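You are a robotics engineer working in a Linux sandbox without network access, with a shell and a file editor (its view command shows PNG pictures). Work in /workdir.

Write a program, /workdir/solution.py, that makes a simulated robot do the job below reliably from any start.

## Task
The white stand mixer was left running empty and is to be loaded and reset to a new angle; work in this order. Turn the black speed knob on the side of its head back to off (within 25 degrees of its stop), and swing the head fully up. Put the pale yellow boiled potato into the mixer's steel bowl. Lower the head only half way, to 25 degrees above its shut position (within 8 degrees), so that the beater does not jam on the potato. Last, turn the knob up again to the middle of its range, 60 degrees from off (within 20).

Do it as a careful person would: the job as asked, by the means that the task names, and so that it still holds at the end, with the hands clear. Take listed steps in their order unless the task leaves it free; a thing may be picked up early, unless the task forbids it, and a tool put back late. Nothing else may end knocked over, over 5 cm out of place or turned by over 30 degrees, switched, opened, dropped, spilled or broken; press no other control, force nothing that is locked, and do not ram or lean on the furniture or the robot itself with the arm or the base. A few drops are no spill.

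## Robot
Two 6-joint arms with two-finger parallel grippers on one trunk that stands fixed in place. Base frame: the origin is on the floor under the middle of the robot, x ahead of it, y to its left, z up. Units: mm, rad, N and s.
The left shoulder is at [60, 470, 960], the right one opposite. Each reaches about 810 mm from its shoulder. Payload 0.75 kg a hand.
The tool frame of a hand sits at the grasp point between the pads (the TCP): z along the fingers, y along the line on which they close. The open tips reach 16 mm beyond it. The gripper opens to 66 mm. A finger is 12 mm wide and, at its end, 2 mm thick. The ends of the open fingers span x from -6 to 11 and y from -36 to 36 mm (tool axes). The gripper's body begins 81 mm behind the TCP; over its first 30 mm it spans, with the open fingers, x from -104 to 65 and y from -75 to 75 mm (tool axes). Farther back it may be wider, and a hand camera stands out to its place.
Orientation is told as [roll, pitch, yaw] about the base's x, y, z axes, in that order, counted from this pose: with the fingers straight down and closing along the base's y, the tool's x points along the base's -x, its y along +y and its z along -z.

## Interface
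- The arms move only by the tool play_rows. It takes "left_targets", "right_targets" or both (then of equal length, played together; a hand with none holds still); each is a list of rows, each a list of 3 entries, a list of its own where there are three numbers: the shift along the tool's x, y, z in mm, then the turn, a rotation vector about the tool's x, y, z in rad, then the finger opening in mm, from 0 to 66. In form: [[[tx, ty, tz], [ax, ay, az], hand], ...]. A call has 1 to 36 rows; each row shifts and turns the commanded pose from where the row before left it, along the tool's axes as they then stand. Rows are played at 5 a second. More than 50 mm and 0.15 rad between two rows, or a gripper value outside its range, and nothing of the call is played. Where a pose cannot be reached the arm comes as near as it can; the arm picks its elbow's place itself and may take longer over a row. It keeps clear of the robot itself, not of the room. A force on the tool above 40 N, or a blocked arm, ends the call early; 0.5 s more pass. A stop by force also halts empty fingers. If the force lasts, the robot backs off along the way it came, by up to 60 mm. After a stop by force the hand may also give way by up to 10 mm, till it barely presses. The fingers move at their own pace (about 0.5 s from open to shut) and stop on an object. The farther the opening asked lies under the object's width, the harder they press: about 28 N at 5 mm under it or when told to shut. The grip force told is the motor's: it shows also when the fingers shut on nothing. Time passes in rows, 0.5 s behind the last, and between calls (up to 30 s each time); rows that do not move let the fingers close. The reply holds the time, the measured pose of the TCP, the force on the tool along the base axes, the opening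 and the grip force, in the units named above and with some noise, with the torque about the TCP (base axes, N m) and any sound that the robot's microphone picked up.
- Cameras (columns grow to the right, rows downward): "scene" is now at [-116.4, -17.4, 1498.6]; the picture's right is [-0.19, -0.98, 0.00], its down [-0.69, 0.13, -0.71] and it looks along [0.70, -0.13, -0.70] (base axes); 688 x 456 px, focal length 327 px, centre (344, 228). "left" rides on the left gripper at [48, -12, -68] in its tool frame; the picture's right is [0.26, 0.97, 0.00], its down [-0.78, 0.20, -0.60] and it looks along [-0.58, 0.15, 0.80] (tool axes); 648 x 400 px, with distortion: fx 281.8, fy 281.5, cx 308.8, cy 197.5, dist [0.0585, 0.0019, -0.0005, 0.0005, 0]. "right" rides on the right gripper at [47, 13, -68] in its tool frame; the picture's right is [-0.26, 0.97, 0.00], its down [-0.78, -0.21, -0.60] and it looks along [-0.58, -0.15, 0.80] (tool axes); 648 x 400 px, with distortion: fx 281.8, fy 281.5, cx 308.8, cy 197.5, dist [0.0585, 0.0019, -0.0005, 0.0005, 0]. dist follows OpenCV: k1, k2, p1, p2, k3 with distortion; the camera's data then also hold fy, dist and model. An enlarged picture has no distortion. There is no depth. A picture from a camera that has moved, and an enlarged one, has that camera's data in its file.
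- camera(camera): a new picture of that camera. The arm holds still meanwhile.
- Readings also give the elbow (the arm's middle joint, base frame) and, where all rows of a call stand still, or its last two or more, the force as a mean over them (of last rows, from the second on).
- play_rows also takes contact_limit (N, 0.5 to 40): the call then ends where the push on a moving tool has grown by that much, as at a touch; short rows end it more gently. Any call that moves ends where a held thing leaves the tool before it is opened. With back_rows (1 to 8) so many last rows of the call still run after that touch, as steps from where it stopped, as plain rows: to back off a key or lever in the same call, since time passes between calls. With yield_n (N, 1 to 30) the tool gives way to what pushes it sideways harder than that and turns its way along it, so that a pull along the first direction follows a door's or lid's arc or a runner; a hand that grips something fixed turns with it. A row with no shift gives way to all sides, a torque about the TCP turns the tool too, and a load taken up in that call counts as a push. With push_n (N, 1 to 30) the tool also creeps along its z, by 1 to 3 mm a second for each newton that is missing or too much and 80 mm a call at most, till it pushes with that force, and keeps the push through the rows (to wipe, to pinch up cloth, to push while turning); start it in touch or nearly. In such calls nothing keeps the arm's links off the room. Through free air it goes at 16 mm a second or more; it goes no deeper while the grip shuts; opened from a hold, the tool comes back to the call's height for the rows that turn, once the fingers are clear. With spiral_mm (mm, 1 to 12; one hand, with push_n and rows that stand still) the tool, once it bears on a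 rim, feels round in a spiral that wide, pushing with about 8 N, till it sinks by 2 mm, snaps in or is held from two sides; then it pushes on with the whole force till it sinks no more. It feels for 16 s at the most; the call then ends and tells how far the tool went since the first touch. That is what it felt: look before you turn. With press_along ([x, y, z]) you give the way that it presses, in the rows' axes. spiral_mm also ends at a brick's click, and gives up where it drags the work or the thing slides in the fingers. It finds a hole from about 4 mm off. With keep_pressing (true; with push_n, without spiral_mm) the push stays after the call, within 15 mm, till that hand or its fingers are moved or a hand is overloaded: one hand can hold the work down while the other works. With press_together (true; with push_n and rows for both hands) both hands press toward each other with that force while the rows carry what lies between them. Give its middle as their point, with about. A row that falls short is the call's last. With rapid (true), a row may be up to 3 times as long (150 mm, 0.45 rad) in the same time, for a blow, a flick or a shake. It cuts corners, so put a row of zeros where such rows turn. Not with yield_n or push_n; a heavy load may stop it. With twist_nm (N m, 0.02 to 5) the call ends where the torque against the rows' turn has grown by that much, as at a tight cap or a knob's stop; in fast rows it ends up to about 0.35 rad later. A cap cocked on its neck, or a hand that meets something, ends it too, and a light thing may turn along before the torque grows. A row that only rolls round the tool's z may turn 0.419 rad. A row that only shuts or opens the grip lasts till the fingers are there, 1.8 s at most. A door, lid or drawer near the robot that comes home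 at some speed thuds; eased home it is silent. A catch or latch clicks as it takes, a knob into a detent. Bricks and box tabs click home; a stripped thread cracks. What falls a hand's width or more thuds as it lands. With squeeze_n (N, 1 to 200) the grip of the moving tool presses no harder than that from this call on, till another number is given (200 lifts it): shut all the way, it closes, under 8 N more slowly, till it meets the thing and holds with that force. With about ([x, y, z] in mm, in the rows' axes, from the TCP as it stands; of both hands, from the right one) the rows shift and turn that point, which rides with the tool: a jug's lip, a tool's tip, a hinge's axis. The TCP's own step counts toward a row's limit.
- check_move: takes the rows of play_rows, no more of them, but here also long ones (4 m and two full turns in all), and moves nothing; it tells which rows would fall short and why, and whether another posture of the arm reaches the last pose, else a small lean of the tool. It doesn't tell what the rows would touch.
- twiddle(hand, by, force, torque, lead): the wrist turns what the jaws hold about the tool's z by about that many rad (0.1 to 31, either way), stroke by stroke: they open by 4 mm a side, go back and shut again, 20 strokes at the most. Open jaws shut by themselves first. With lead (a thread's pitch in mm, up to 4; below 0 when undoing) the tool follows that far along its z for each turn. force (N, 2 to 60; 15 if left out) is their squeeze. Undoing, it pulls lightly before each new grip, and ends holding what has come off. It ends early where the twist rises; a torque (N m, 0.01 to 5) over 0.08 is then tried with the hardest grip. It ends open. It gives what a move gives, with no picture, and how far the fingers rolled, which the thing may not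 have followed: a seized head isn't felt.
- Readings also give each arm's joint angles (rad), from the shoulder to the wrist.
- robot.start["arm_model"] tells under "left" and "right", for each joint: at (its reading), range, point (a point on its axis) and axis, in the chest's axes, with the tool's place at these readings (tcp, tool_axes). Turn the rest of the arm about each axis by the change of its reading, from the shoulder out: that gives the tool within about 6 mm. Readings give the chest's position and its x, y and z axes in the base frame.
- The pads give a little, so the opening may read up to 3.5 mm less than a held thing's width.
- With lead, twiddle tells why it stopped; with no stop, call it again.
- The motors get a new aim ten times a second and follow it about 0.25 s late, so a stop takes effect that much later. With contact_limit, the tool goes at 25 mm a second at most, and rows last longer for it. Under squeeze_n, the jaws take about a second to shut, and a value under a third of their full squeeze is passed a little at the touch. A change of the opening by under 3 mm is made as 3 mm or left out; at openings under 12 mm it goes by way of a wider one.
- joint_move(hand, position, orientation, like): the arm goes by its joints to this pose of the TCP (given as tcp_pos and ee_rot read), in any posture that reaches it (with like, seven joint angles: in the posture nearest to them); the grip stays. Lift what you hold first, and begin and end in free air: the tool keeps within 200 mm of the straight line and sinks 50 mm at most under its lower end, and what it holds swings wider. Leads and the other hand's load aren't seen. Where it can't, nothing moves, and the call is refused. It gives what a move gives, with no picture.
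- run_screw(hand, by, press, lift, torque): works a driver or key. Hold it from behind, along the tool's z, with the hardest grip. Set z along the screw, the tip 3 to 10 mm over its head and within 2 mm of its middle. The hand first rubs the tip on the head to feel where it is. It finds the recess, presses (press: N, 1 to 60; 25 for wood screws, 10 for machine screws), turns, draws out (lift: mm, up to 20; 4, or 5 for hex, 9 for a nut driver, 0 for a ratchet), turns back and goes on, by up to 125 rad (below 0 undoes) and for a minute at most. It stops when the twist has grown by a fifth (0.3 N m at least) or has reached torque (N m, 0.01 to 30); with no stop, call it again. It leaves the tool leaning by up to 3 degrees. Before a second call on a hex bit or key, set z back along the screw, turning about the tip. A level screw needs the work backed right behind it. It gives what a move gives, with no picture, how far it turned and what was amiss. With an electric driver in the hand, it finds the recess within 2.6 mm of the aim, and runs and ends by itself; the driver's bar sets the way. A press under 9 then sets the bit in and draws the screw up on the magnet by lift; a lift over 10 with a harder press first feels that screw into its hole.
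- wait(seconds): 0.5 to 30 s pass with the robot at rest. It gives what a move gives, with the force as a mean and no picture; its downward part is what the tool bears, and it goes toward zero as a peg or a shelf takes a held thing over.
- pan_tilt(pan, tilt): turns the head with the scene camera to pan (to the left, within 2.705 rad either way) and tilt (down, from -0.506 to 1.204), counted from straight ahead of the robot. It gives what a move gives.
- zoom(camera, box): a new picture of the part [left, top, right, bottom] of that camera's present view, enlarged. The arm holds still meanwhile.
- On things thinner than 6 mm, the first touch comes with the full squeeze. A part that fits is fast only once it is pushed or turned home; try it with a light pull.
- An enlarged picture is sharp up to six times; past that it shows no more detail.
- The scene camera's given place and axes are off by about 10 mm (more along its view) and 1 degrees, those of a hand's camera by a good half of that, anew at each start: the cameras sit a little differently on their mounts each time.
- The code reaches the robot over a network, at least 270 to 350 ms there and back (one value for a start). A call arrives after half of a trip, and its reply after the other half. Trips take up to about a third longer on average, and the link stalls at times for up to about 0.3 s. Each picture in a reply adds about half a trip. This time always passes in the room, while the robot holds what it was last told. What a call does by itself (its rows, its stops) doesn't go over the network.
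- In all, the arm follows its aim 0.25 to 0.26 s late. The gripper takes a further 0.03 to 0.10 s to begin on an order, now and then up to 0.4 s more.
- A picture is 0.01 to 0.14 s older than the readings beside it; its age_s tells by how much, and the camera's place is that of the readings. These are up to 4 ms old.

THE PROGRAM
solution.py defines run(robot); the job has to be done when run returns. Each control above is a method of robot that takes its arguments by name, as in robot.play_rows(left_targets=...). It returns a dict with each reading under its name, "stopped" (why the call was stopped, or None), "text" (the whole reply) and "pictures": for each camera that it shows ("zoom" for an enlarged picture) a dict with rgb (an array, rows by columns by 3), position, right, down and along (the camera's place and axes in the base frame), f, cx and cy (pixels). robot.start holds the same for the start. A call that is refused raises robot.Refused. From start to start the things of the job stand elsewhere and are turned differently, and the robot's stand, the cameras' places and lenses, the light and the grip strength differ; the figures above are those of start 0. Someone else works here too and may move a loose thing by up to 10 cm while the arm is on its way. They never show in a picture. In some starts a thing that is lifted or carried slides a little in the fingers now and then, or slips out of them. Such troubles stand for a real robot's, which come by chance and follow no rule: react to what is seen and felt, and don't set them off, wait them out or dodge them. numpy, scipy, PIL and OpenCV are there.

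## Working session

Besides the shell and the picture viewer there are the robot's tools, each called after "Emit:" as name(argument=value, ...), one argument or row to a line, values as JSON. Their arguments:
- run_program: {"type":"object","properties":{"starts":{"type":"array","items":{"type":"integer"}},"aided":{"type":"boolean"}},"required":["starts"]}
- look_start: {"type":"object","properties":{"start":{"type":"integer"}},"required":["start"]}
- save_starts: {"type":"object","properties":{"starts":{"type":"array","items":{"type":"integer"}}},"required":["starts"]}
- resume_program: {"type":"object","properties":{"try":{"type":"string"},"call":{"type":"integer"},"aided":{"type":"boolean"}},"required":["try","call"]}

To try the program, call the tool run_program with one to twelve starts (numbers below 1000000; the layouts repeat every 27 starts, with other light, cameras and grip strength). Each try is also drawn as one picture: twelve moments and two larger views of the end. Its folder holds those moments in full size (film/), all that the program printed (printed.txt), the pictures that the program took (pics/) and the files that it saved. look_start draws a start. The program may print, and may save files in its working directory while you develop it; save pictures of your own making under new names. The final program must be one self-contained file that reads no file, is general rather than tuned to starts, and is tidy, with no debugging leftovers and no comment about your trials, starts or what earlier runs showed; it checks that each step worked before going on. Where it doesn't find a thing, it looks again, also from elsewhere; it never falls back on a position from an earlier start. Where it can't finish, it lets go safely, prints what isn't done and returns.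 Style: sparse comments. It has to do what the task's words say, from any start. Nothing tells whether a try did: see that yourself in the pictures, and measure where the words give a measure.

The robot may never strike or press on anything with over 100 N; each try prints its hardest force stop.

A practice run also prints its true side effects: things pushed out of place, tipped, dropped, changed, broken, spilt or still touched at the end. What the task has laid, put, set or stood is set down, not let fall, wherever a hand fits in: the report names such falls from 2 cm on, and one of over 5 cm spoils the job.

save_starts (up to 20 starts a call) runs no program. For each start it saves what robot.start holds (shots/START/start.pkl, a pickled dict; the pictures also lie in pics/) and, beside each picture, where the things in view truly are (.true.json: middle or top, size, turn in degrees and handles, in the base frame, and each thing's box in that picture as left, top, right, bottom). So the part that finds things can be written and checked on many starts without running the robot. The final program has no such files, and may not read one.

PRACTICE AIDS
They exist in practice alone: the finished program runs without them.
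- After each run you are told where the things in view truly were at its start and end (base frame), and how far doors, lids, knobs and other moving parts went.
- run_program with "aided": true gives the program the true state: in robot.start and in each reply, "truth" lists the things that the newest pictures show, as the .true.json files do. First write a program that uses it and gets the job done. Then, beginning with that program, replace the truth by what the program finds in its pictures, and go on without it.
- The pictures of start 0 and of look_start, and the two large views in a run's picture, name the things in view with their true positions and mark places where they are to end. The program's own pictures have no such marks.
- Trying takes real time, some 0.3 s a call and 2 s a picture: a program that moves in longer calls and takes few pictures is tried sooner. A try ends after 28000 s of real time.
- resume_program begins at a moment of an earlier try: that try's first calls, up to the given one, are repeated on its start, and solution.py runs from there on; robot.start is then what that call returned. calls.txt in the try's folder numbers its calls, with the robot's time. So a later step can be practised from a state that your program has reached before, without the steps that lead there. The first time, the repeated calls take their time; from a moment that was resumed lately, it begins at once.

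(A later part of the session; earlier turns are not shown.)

```bash
cd /workdir; ls -R runs/003_start0; cat runs/003_start0/calls.txt; head -c 3000 runs/003_start0/printed.txt; cat runs/003_start0/pics/*zoom*.json
```

```text
runs/003_start0:
calls.txt
film
film.png
log.pkl
pics
printed.txt
solution.py

runs/003_start0/film:
00_0s.png
01_0s.png
02_5s.png
03_5s.png
04_5s.png
05_12s.png
06_12s.png
07_16s.png
08_16s.png
09_16s.png
10_17s.png
11_17s.png

runs/003_start0/pics:
000_left.json
000_left.png
000_right.json
000_right.png
000_scene.json
000_scene.png
001_zoom.json
001_zoom.png
002_zoom.json
002_zoom.png
003_zoom.json
003_zoom.png
006_right.json
006_right.png
008_left.json
008_left.png
014_scene.json
014_scene.png
015_zoom.json
015_zoom.png
1 0.2 s zoom
2 0.7 s zoom
3 1.2 s zoom
4 5.0 s joint_move
5 5.4 s camera
6 9.6 s joint_move
7 9.9 s camera
8 11.5 s play_rows
9 12.8 s play_rows
10 14.0 s play_rows
11 16.0 s play_rows
12 16.4 s camera
13 16.9 s zoom
[{'name': 'stand mixer speed dial', 'centre': [574.0, -196.0, 1048.0], 'handles': [[575.0, -195.0, 1048.0]], 'moves': 'turns', 'axis': [0.71, 0.71, 0.0], 'pivot': [582.0, -188.0, 1048.0], 'now': 60.0, 'shut_open': [0.0, 120.0]}, {'name': 'stand mixer head', 'centre': [574.0, -92.0, 1046.0], 'handles': [[448.0, 33.0, 1048.0]], 'moves': 'turns', 'axis': [0.71, 0.71, 0.0], 'pivot': [661.0, -180.0, 992.0], 'now': -0.0, 'shut_open': [0.0, 50.0]}, {'name': 'boiled potato', 'centre': [687.0, 229.0, 781.0], 'size': [50.0, 57.0, 43.0], 'yaw': -178.0, 'tilt': 0, 'foot_top_z': [760.0, 803.0]}, {'name': 'mixer bowl', 'centre': [503.0, -48.0, 876.0], 'size': [237.0, 200.0, 150.0], 'yaw': -135.0, 'tilt': 0, 'foot_top_z': [800.0, 951.0], 'handles': [[424.0, -127.0, 900.0]]}]
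2.17 times; it has an f, cx and cy of its own
time: 5.0
left_tcp_pos: [300.2, 469.9, 1158.3]
left_ee_rot: [0.002, 0.007, 0.002]
left_ft_force: [-0.6, -0.8, -1.1]
left_wrist_torque: [0.03, -0.23, 0.05]
left_finger_gap: 66.0
left_finger_force: 0.0
left_joint angles: [0.002, -0.337, 0.0, 1.585, -0.002, 1.902, 0.002]
left_elbow: [17.0, 469.9, 1263.0]
right_tcp_pos: [491.2, -279.5, 1047.2]
right_ee_rot: [0.773, -1.567, 0.017]
right_ft_force: [1.1, -2.7, 4.8]
right_wrist_torque: [0.2, -0.28, 0.31]
right_finger_gap: 66.0
right_finger_force: 0.1
right_joint angles: [0.166, 0.063, 0.0, 2.272, 2.335, 0.942, -2.592]
right_elbow: [137.0, -457.0, 1255.9]
chest position: [-0.0, 0.1, 959.9]
chest axes: [[1.0, 0.0, 0.0], [0.0, 1.0, 0.0], [0.0, 0.0, 1.0]]
head pan, tilt: [-0.19, 0.782]
[ 491.29437252 -278.99494937 1048.        ] [ 0.78539816 -1.57079633  0.        ]
taken
l t 9.6 [364.6, 117.4, 1047.0] [-0.173, -1.565, -0.611] F [1.7, -1.0, 7.8] T [0.2, 0.29, 0.04] gap 66.0 0.1 q [0.913, -0.014, 0.0, 2.372, 0.183, -0.789, -0.129] stop None []
[ 364.0151519  116.9848481 1048.       ] [-0.78539816 -1.57079633  0.        ]
time: 11.5
left_tcp_pos: [403.9, 76.8, 1041.1]
left_ee_rot: [0.004, -1.555, -0.791]
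left_ft_force: [-9.4, 8.8, 0.8]
left_wrist_torque: [-0.25, -0.21, 0.11]
left_finger_gap: 66.0
left_finger_force: 0.1
left_joint angles: [0.892, 0.148, 0.0, 2.169, 0.155, -0.737, -0.115]
left_elbow: [125.0, 390.1, 1248.0]
right_tcp_pos: [530.2, -239.0, 1041.9]
right_ee_rot: [0.489, -1.553, 0.3]
right_ft_force: [-11.5, -5.1, 2.0]
right_wrist_torque: [0.17, -0.25, 0.3]
right_finger_gap: 66.0
right_finger_force: 0.2
right_joint angles: [0.264, 0.194, 0.0, 2.098, 2.41, 0.848, -2.608]
right_elbow: [171.9, -440.0, 1243.0]
left joints allow a turn about the tool's z of: [2.793, -3.142]
right joints allow a turn about the tool's z of: [5.585, -0.349]
chest position: [-0.0, 0.1, 959.9]
chest axes: [[1.0, 0.0, 0.0], [0.0, 1.0, 0.0], [0.0, 0.0, 1.0]]
head pan, tilt: [-0.19, 0.782]
[]
r t 12.8 [531.2, -237.9, 1042.0] [0.{"position": [-116.4, -17.4, 1498.6], "right": [-0.1884, -0.9821, 0.0], "down": [-0.6922, 0.1328, -0.7094], "along": [0.6967, -0.1337, -0.7048], "f": 710.1, "cx": 374.4, "cy": 299.7, "age_s": 0.029}{"position": [-116.4, -17.4, 1498.6], "right": [-0.1885, -0.9821, 0.0], "down": [-0.6922, 0.1328, -0.7094], "along": [0.6967, -0.1337, -0.7048], "f": 1863.9, "cx": 195.8, "cy": 672.6, "age_s": 0.04}{"position": [-116.4, -17.4, 1498.6], "right": [-0.1885, -0.9821, 0.0], "down": [-0.6922, 0.1328, -0.7094], "along": [0.6967, -0.1337, -0.7048], "f": 828.4, "cx": -183.5, "cy": 552.3, "age_s": 0.018}{"position": [-116.4, -17.4, 1498.6], "right": [-0.1885, -0.9821, 0.0], "down": [-0.6922, 0.1328, -0.7094], "along": [0.6967, -0.1337, -0.7048], "f": 573.5, "cx": 377.3, "cy": 242.0, "age_s": 0.026}
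```

View /workdir/runs/003_start0/film.png

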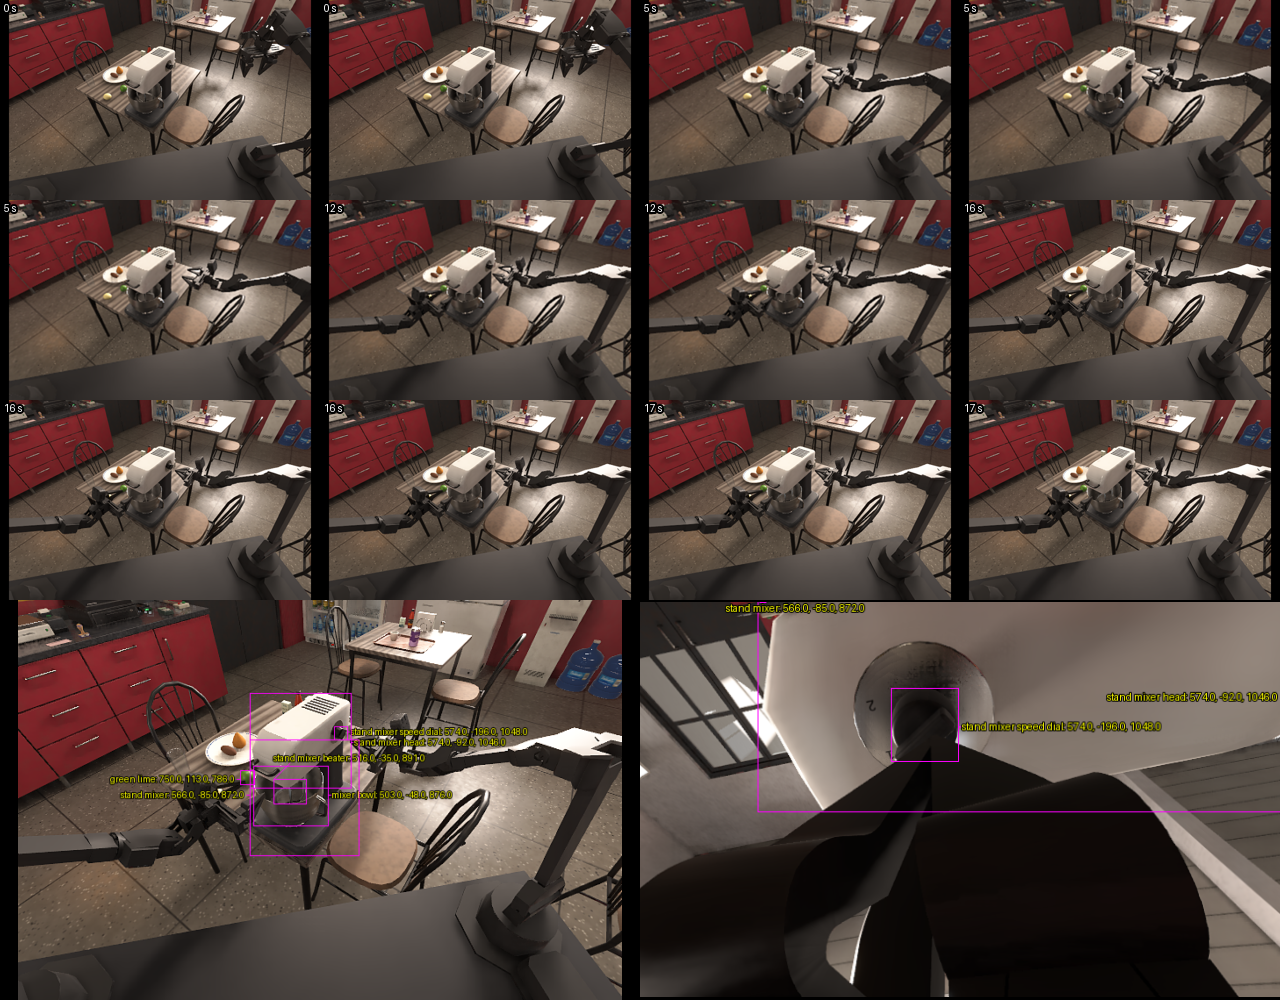

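```bash
cd /workdir; cat > dev/mont.py <<'EOF'
import sys
from PIL import Image, ImageDraw
out=sys.argv[1]; cols=int(sys.argv[2]); sc=float(sys.argv[3]); fs=sys.argv[4:]
ims=[Image.open(f).convert('RGB') for f in fs]
ims=[i.resize((int(i.width*sc),int(i.height*sc)),Image.LANCZOS) for i in ims]
w=max(i.width for i in ims); h=max(i.height for i in ims)
M=Image.new('RGB',(w*cols,h*((len(ims)+cols-1)//cols)))
for k,(i,f) in enumerate(zip(ims,fs)):
    ImageDraw.Draw(i).text((3,3),'/'.join(f.split('/')[-3:]),fill=(255,255,0))
    M.paste(i,((k%cols)*w,(k//cols)*h))
M.save(out)
EOF
P=runs/003_start0/pics; python3 dev/mont.py tmp/a.png 3 1.0 $P/001_zoom.png $P/002_zoom.png $P/003_zoom.png $P/006_right.png $P/008_left.png $P/015_zoom.png; python3 -c "
from PIL import Image
for n in ['001','002','003','015']: print(Image.open('$P/'+n+'_zoom.png').size)"
```

```text
(688, 456)
(688, 456)
(688, 456)
(688, 456)
```

View /workdir/tmp/a.png

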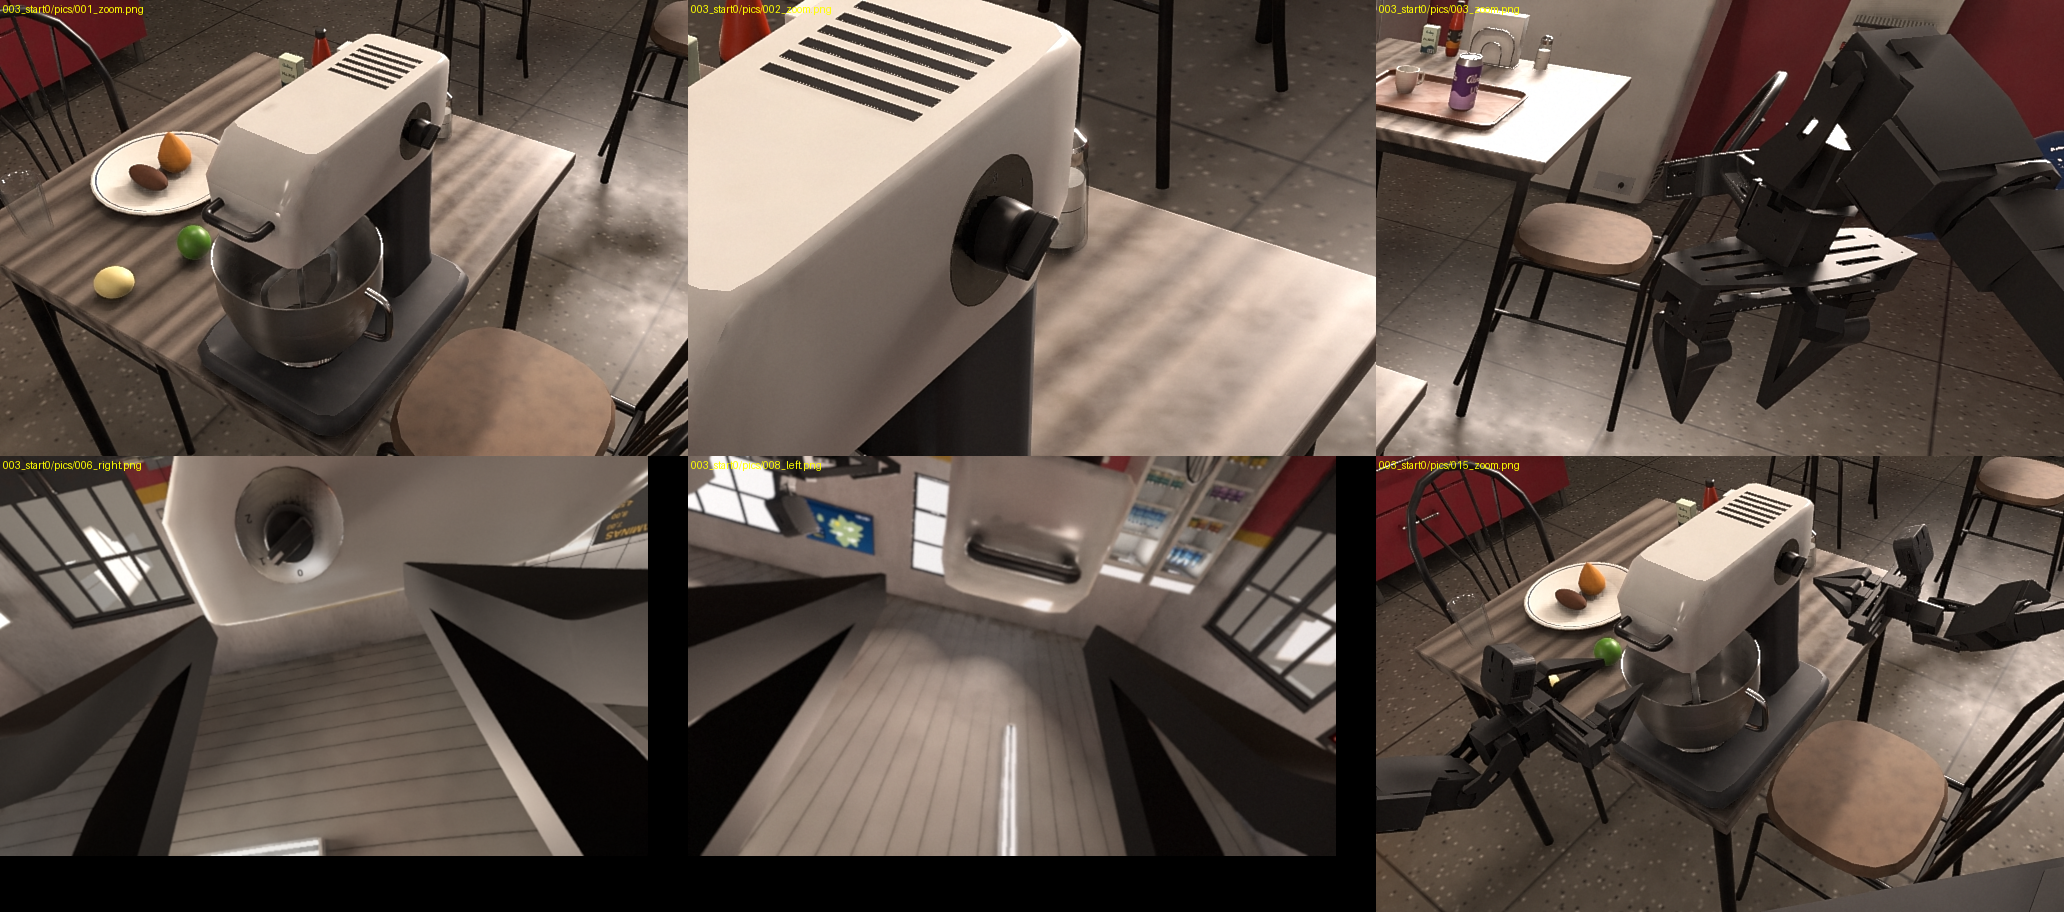

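```bash
cd /workdir; cat > dev/base.py <<'EOF'
import numpy as np, cv2, pickle, warnings
from scipy.spatial.transform import Rotation as Rot
warnings.filterwarnings('ignore')
np.set_printoptions(precision=3, suppress=True, linewidth=200)
R0 = np.diag([-1.0, 1.0, -1.0])
UP = np.array([0, 0, 1.0])
def unit(v):
    v = np.asarray(v, float); return v / np.linalg.norm(v)
def rotv(v): return Rot.from_rotvec(v).as_matrix()
def logR(R): return Rot.from_matrix(R).as_rotvec()
def from_rpy(r): return Rot.from_euler('xyz', r).as_matrix() @ R0
def to_rpy(R): return Rot.from_matrix(R @ R0).as_euler('xyz')
def frame(z, x):
    z = unit(z); x = np.asarray(x, float); x = unit(x - z * (x @ z))
    return np.column_stack([x, np.cross(z, x), z])
def pose(r, h): return np.array(r[h + '_tcp_pos']), from_rpy(r[h + '_ee_rot'])
def show(tag, r, h):
    print(tag, 't', r['time'], r[h + '_tcp_pos'], r[h + '_ee_rot'], 'F', r[h + '_ft_force'], 'T', r[h + '_wrist_torque'], 'gap', r[h + '_finger_gap'], r[h + '_finger_force'], 'q', r[h + '_joint angles'], 'stop', r['stopped'], [l for l in r['text'].split('\n') if 'sound' in l or 'hear' in l])
def camR(p): return np.column_stack([p['right'], p['down'], p['along']])
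def proj(p, X):
    c = (np.atleast_2d(X) - p['position']) @ camR(p)
    x, y = c[:, 0] / c[:, 2], c[:, 1] / c[:, 2]
    if p.get('dist') is not None:
        k1, k2, p1, p2, k3 = p['dist']; r2 = x * x + y * y
        g = 1 + k1 * r2 + k2 * r2 ** 2 + k3 * r2 ** 3
        x, y = x * g + 2 * p1 * x * y + p2 * (r2 + 2 * x * x), y * g + p1 * (r2 + 2 * y * y) + 2 * p2 * x * y
    return np.column_stack([p['f'] * x + p['cx'], p.get('fy', p['f']) * y + p['cy']])
def ray(p, uv):
    K = np.array([[p['f'], 0, p['cx']], [0, p.get('fy', p['f']), p['cy']], [0, 0, 1.0]])
    d = p.get('dist'); d = np.zeros(5) if d is None else np.array(d, float)
    n = cv2.undistortPoints(np.array(uv, float).reshape(-1, 1, 2), K, d).reshape(-1, 2)
    v = np.column_stack([n, np.ones(len(n))]) @ camR(p).T
    return v / np.linalg.norm(v, axis=1)[:, None]
def rows_to(p0, Ra, targets, gap, step=30, turn=0.12):
    rows = []
    for p1, Rb in targets:
        w = logR(Ra.T @ Rb)
        n = int(max(1, np.ceil(np.linalg.norm(p1 - p0) / step), np.ceil(np.linalg.norm(w) / turn)))
        R = Ra
        for i in range(n):
            rows.append([list(map(float, R.T @ (p1 - p0) / n)), list(map(float, w / n)), gap]); R = R @ rotv(w / n)
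        p0, Ra = p1, Rb
    return rows
class Arm:
    def __init__(s, robot, h):
        s.robot, s.h, s.r = robot, h, robot.start
        s.gap = 66
    def pose(s): return pose(s.r, s.h)
    def play(s, rows, **kw):
        for i in range(0, len(rows), 36):
            s.r = s.robot.play_rows(**{s.h + '_targets': rows[i:i + 36]}, **kw)
            if s.r['stopped']: break
        return s.r
    def go(s, p, R, step=30, turn=0.12, **kw):
        return s.play(rows_to(*s.pose(), [(p, R)], s.gap, step, turn), **kw)
    def path(s, T, step=30, turn=0.12, **kw):
        return s.play(rows_to(*s.pose(), T, s.gap, step, turn), **kw)
    def grip(s, g, n=3, **kw):
        s.gap = g
        return s.play([[[0, 0, 0], [0, 0, 0], g]] * n, **kw)
    def jump(s, p, R, like=None):
        kw = {} if like is None else {'like': like}
        s.r = s.robot.joint_move(hand=s.h, position=list(map(float, p)), orientation=list(map(float, to_rpy(R))), **kw)
        return s.r
    def show(s, tag): show(tag, s.r, s.h)
EOF
cat > dev/kin.py <<'EOF'
import pickle, numpy as np
from scipy.optimize import least_squares
exec(open('/workdir/dev/base.py').read())
S = pickle.load(open('/workdir/shots/0/start.pkl', 'rb'))
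def fk(h, q, all=False):
    m = S['arm_model'][h]
    R = np.eye(3); t = np.zeros(3); pts = []
    for i in range(7):
        ax = np.array(m['axis'][i]); p = np.array(m['point'][i])
        pts.append(R @ p + t + [0, 0, 960])
        if not ax.any(): continue
        Q = rotv(unit(ax) * (q[i] - m['at'][i]))
        t = t + R @ (p - Q @ p); R = R @ Q
    out = R @ np.array(m['tcp']) + t + [0, 0, 960], R @ np.array(m['tool_axes']).T
    return out + (np.array(pts),) if all else out
def ik(h, p, R, q0):
    m = S['arm_model'][h]; rg = np.array(m['range']); idx = [0, 1, 3, 4, 5, 6]
    def res(x):
        q = np.zeros(7); q[idx] = x; a, B = fk(h, q)
        return np.r_[a - p, 200 * logR(B.T @ R)]
    o = least_squares(res, np.clip(np.array(q0, float)[idx], rg[idx, 0] + 1e-3, rg[idx, 1] - 1e-3), bounds=(rg[idx, 0], rg[idx, 1]))
    q = np.zeros(7); q[idx] = o.x
    return q, np.linalg.norm(o.fun)
EOF
python3 - <<'EOF'
exec(open('/workdir/dev/kin.py').read())
log=pickle.load(open('/workdir/runs/003_start0/log.pkl','rb'))
a=unit([1,1,0]);f=np.array([-a[1],a[0],0]);piv=np.array([661,-180,992.])
L=lambda x,y,z: piv+x*f+y*a+z*UP
p=log[3]['pictures']['right']; print(proj(p,L(50,-62,56)), 'seen 289,69'); print(log[3].keys())
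p=log[4]['pictures']['left']; print(proj(p,L(302,0,56)), 'seen 335,113')
p=log[1]['pictures']['zoom']; print(proj(p,L(50,-62,56)), 'seen 303,230')
print(fk('right',[0.166, 0.063, 0.0, 2.272, 2.335, 0.942, -2.592]))
for s in range(0,12):
    d=pickle.load(open(f'/workdir/shots/{s}/start.pkl','rb'))
    for h in ('left','right'):
        P,R=pose(d,h); c=d['pictures'][h]
        print(s,h,R.T@(c['position']-P), (R.T@camR(c)).T.ravel(), c['f'],c['cx'],c['cy'],c['dist'][:2],c['rgb'].shape)
    c=d['pictures']['scene']; print('   scene',c['position'],c['f'],c['rgb'].shape, d['left_tcp_pos'], d['right_tcp_pos'])
EOF
```

```text
[[308.962  81.647]] seen 289,69
dict_keys(['stopped', 'text', 'taken', 'truth', 'pictures'])
[[307.097  87.389]] seen 335,113
[[277.875 252.524]] seen 303,230
(array([ 491.397, -279.515, 1047.583]), array([[-0.003, -0.71 ,  0.704],
       [ 0.   ,  0.704,  0.71 ],
       [-1.   ,  0.002, -0.002]]))
0 left [ 47.997 -13.071 -67.092] [ 0.256  0.967 -0.001 -0.776  0.205 -0.597 -0.577  0.153  0.802] 281.8 308.8 197.5 [0.059 0.002] (400, 648, 3)
0 right [ 47.374  12.594 -67.98 ] [-0.255  0.967 -0.001 -0.776 -0.205 -0.596 -0.576 -0.152  0.803] 281.8 308.8 197.5 [0.059 0.002] (400, 648, 3)
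   scene [-116.4  -17.4 1498.6] 327.0 (456, 688, 3) [300.3, 469.8, 1158.2] [300.5, -469.7, 1158.8]
1 left [ 46.944 -12.593 -66.873] [ 0.256  0.967  0.002 -0.776  0.207 -0.597 -0.577  0.15   0.803] 281.8 308.8 197.5 [0.059 0.002] (400, 648, 3)
1 right [ 47.503  12.842 -68.063] [-0.256  0.967  0.003 -0.776 -0.204 -0.597 -0.577 -0.155  0.802] 281.8 308.8 197.5 [0.059 0.002] (400, 648, 3)
   scene [-113.4  -29.3 1509.6] 266.6 (456, 688, 3) [300.5, 470.1, 1158.1] [300.3, -470.0, 1158.3]
2 left [ 47.399 -12.171 -67.594] [ 0.257  0.967  0.001 -0.776  0.206 -0.596 -0.577  0.153  0.803] 281.8 308.8 197.5 [0.059 0.002] (400, 648, 3)
2 right [ 47.697  12.441 -67.985] [-0.255  0.967 -0.001 -0.776 -0.205 -0.596 -0.577 -0.152  0.803] 281.8 308.8 197.5 [0.059 0.002] (400, 648, 3)
   scene [-115.4  -27.8 1505. ] 324.4 (456, 688, 3) [299.8, 470.0, 1158.0] [300.6, -469.4, 1158.7]
3 left [ 47.447 -12.728 -67.244] [ 0.256  0.967 -0.001 -0.776  0.205 -0.597 -0.577  0.154  0.802] 281.8 308.8 197.5 [0.059 0.002] (400, 648, 3)
3 right [ 47.241  12.736 -68.039] [-0.257  0.967  0.001 -0.776 -0.206 -0.596 -0.576 -0.153  0.803] 281.8 308.8 197.5 [0.059 0.002] (400, 648, 3)
   scene [-115.6  -20.8 1501.4] 266.3 (456, 688, 3) [300.7, 470.1, 1157.7] [300.8, -469.9, 1158.0]
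4 left [ 47.197 -12.607 -67.171] [ 0.256  0.967 -0.001 -0.775  0.204 -0.598 -0.578  0.153  0.801] 281.8 308.8 197.5 [0.059 0.002] (400, 648, 3)
4 right [ 47.629  12.976 -67.894] [-0.256  0.967 -0.001 -0.775 -0.206 -0.598 -0.578 -0.152  0.802] 281.8 308.8 197.5 [0.059 0.002] (400, 648, 3)
   scene [-113.7   -5.2 1501. ] 335.7 (456, 688, 3) [300.7, 469.6, 1158.1] [300.5, -470.5, 1158.2]
5 left [ 46.78  -12.754 -66.574] [ 0.258  0.966  0.001 -0.775  0.208 -0.597 -0.577  0.153  0.802] 281.8 308.8 197.5 [0.059 0.002] (400, 648, 3)
5 right [ 47.671  12.978 -68.089] [-0.256  0.967  0.001 -0.775 -0.204 -0.598 -0.578 -0.153  0.802] 281.8 308.8 197.5 [0.059 0.002] (400, 648, 3)
   scene [-111.8  -23.4 1509.6] 350.1 (456, 688, 3) [300.2, 469.9, 1158.4] [301.0, -469.6, 1158.2]
6 left [ 47.397 -12.906 -67.17 ] [ 0.256  0.967  0.001 -0.776  0.206 -0.596 -0.576  0.152  0.803] 281.8 308.8 197.5 [0.059 0.002] (400, 648, 3)
6 right [ 47.77   13.198 -67.931] [-0.256  0.967  0.001 -0.776 -0.205 -0.596 -0.576 -0.153  0.803] 281.8 308.8 197.5 [0.059 0.002] (400, 648, 3)
   scene [-107.2  -16.3 1516.8] 269.2 (456, 688, 3) [300.8, 469.7, 1158.0] [300.7, -470.7, 1158.9]
7 left [ 47.645 -12.894 -67.068] [ 0.257  0.966  0.001 -0.776  0.207 -0.596 -0.576  0.152  0.803] 281.8 308.8 197.5 [0.059 0.002] (400, 648, 3)
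7 right [ 47.615  12.695 -67.943] [-0.256  0.967  0.001 -0.776 -0.205 -0.596 -0.576 -0.154  0.803] 281.8 308.8 197.5 [0.059 0.002] (400, 648, 3)
   scene [-115.1  -20.1 1502. ] 356.6 (456, 688, 3) [300.3, 470.4, 1158.3] [300.4, -470.1, 1158.1]
8 left [ 47.971 -12.866 -67.092] [ 0.256  0.967  0.003 -0.775  0.207 -0.597 -0.578  0.151  0.802] 281.8 308.8 197.5 [0.059 0.002] (400, 648, 3)
8 right [ 47.215  12.658 -68.09 ] [-0.257  0.966  0.001 -0.776 -0.205 -0.597 -0.577 -0.154  0.802] 281.8 308.8 197.5 [0.059 0.002] (400, 648, 3)
   scene [-109.1  -22.9 1515.6] 308.8 (456, 688, 3) [300.4, 469.8, 1158.3] [300.7, -470.4, 1158.4]
9 left [ 48.03  -12.671 -66.996] [ 0.256  0.967  0.    -0.775  0.205 -0.598 -0.578  0.153  0.802] 281.8 308.8 197.5 [0.059 0.002] (400, 648, 3)
9 right [ 47.328  12.249 -68.246] [-0.255  0.967  0.    -0.775 -0.205 -0.598 -0.578 -0.152  0.802] 281.8 308.8 197.5 [0.059 0.002] (400, 648, 3)
   scene [-111.2   -1.8 1505.2] 274.2 (456, 688, 3) [300.6, 469.8, 1157.9] [300.6, -469.7, 1158.0]
10 left [ 47.403 -12.934 -66.75 ] [ 0.255  0.967  0.    -0.776  0.205 -0.597 -0.577  0.152  0.802] 281.8 308.8 197.5 [0.059 0.002] (400, 648, 3)
10 right [ 47.465  12.841 -67.738] [-0.255  0.967  0.002 -0.776 -0.204 -0.596 -0.576 -0.154  0.803] 281.8 308.8 197.5 [0.059 0.002] (400, 648, 3)
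   scene [-113.6  -26.7 1507.7] 277.6 (456, 688, 3) [300.0, 470.2, 1157.9] [300.7, -469.7, 1158.5]
11 left [ 47.486 -12.818 -67.395] [ 0.257  0.966 -0.001 -0.775  0.206 -0.597 -0.577  0.154  0.802] 281.8 308.8 197.5 [0.059 0.002] (400, 648, 3)
11 right [ 47.35   12.626 -67.783] [-0.256  0.967 -0.002 -0.775 -0.206 -0.597 -0.577 -0.152  0.802] 281.8 308.8 197.5 [0.059 0.002] (400, 648, 3)
   scene [-111.4  -24.7 1511.2] 349.6 (456, 688, 3) [300.3, 469.8, 1157.8] [300.3, -470.2, 1158.2]
```

```bash
cd /workdir; cat > dev/e2.py <<'EOF'
def run(robot):
    s = robot.start
    T = {t['name']: t for t in s['truth']}
    h = T['stand mixer head']
    a = unit(h['axis']); f = np.array([-a[1], a[0], 0]); piv = np.array(h['pivot'])
    L = lambda x, y, z: piv + x * f + y * a + z * UP
    D = lambda x, y, z: x * f + y * a + z * UP
    log = []
    def keep(r, tag):
        for c, p in r['pictures'].items():
            p = dict(p); p['tag'] = tag; log.append(p)
    keep(robot.zoom(camera='scene', box=[250, 95, 400, 225]), 'scene')
    keep(robot.zoom(camera='scene', box=[255, 160, 335, 225]), 'scene')
    keep(robot.zoom(camera='scene', box=[300, 95, 390, 165]), 'scene')
    keep(robot.zoom(camera='scene', box=[250, 180, 400, 300]), 'scene')
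    views = [('right', L(120, 0, 50), D(0, 1, 0), 330), ('right', L(50, -62, 56), D(0, 1, 0), 130), ('right', L(100, -30, 80), D(0, 1, -0.9), 300), ('right', L(160, 0, 0), D(-.4, 1, -0.1), 330),
             ('left', L(280, 0, 30), D(-1, 0, 0), 220), ('left', L(200, 0, 80), D(-1, 0, -1), 300), ('left', L(240, 30, 30), D(-1, -0.9, -0.2), 250), ('left', L(302, 0, 56), D(-0.5, 0, -1), 130)]
    arms = {'left': Arm(robot, 'left'), 'right': Arm(robot, 'right')}
    last = 'right'
    for hh, tgt, z, d in views:
        A = arms[hh]
        if hh != last:
            arms[last].jump(*pose(s, last), like=s[last + '_joint angles']); last = hh
        R = frame(z, -UP)
        p = tgt - d * R[:, 2]
        try:
            A.jump(p, R, like=[0, 0, 0, 2, 0, -0.5, 0]); A.show('view')
        except robot.Refused as e:
            print('refused', e); continue
        # pitch the hand so that the target is in the clear part of the picture
        R = R @ rotv([0, 0.3, 0])
        A.go(p, R)
        r = robot.camera(camera=hh); keep(r, hh)
        u, v = proj(r['pictures'][hh], tgt)[0]
        print(u, v)
        keep(robot.zoom(camera=hh, box=[max(0, int(u - 170)), max(0, int(v - 105)), int(u + 170), max(0, int(v - 105)) + 210]), hh)
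    print(robot.check_move(left_targets=[[[0, 0, 10], [0, 0, 0], 66]])['text'])
    pickle.dump(log, open('log.pkl', 'wb'))
EOF
cat dev/base.py dev/e2.py > solution.py
```

```text
(no output)
```

Emit:
run_program(
  starts=[0],
  aided=true,
)

```text
start 0: the program ran to its end; ended at 56 s after 38 calls; force stops 0; side effects: none; picture: runs/004_start0/film.png
truly, at the start (base frame, mm): stand mixer speed dial middle [574.0, -196.0, 1048.0], turned to 60.0 degrees (shut 0.0, open 120.0); stand mixer head middle [574.0, -92.0, 1046.0], turned to -0.0 degrees (shut 0.0, open 50.0); boiled potato middle [687.0, 229.0, 781.0], turned -178.0 degrees; mixer bowl middle [503.0, -48.0, 876.0], turned -135.0 degrees
truly, at the end (base frame, mm): stand mixer speed dial middle [574.0, -196.0, 1048.0], turned to 60.0 degrees (shut 0.0, open 120.0); stand mixer head middle [574.0, -92.0, 1046.0], turned to -0.0 degrees (shut 0.0, open 50.0); boiled potato middle [687.0, 229.0, 781.0], turned -178.0 degrees; mixer bowl middle [503.0, -48.0, 876.0], turned -135.0 degrees; stand mixer beater middle [516.0, -35.0, 891.0], turned to 22777.8 degrees (shut 0.0, open 180.0); stand mixer middle [566.0, -85.0, 872.0], turned -135.0 degrees
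truly, parts that move: stand mixer speed dial turns from 0 (shut) to 120 (open) degrees: 60 at the start, 60 to 60 on the way, 60 at the end; stand mixer head turns from 0 (shut) to 50 (open) degrees: -0 at the start, -0 to -0 on the way, -0 at the end; stand mixer beater turns from 0 (shut) to 180 (open) degrees: 4770.6 at the start, 4770.6 to 22777.8 on the way, 22777.8 at the end
view t 6.2 [343.3, -328.8, 1042.4] [-0.904, -1.56, 1.684] F [-1.1, 3.4, 8.2] T [-0.2, 0.22, -0.37] gap 66.0 0.1 q [0.005, -0.422, 0.0, 2.787, -0.946, -1.04, 0.595] stop None []
327.09401995888135 128.13112252447792
view t 10.4 [486.9, -282.0, 1041.4] [0.328, -1.548, 0.459] F [-11.2, -3.1, 3.0] T [-0.38, 0.32, -0.16] gap 66.0 0.0 q [0.162, 0.054, 0.0, 2.293, -0.813, -0.934, 0.552] stop None []
326.8165707878506 157.01230023049453
view t 16.4 [412.6, -289.6, 1268.1] [0.0, -0.822, 0.782] F [-9.7, -3.3, -12.9] T [0.08, -0.37, -0.19] gap 66.0 0.1 q [0.3, -0.215, 0.0, 1.307, 0.36, 1.306, -0.442] stop None []
324.05715051838456 114.47369182876342
view t 23.1 [246.4, -194.2, 1015.0] [-0.141, -1.457, 0.548] F [4.1, 11.9, -7.1] T [-0.12, 0.31, 0.41] gap 66.0 0.1 q [1.55, -0.185, 0.0, 2.621, 1.311, -1.211, -0.698] stop None []
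329.62720478567235 116.85980492853822
view t 34.0 [308.3, 173.4, 1021.3] [-0.375, -1.564, -0.407] F [1.8, -1.4, 8.7] T [0.24, 0.29, 0.0] gap 66.0 0.1 q [0.97, -0.155, 0.0, 2.669, 0.23, -0.948, -0.133] stop None []
288.6594464745855 145.39009257543933
view t 39.5 [369.8, 110.5, 1278.1] [0.005, -0.772, -0.792] F [-10.1, 14.8, -19.0] T [-0.28, -0.12, -0.08] gap 66.0 0.0 q [0.89, 0.094, 0.0, 0.88, -0.075, 1.4, 0.082] stop None []
297.1825406218458 95.41900376168877
view t 46.7 [500.6, 257.2, 1057.1] [0.023, -1.421, -1.541] F [2.0, -2.4, 5.0] T [-0.02, -0.03, 0.37] gap 66.0 0.1 q [0.037, 0.36, 0.0, 1.67, -1.667, -1.424, 1.122] stop None []
286.7846539274551 143.00901536158742
view t 53.5 [409.0, 75.0, 1154.0] [0.005, -0.447, -0.78] F [-13.0, 16.4, -15.3] T [-0.19, -0.28, 0.07] gap 66.0 0.0 q [0.862, 0.374, 0.0, 0.799, -0.04, 1.527, 0.075] stop None []
303.08993335407365 114.51603847461683
every row is in reach
```

```bash
cd /workdir; P=runs/004_start0/pics; ls $P | grep zoom.png; python3 dev/mont.py tmp/a.png 3 1.0 $(ls $P/*zoom.png | head -6); python3 dev/mont.py tmp/b.png 3 1.0 $(ls $P/*zoom.png | tail -6)
```

```text
001_zoom.png
002_zoom.png
003_zoom.png
004_zoom.png
009_zoom.png
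014_zoom.png
019_zoom.png
024_zoom.png
031_zoom.png
036_zoom.png
041_zoom.png
046_zoom.png
```

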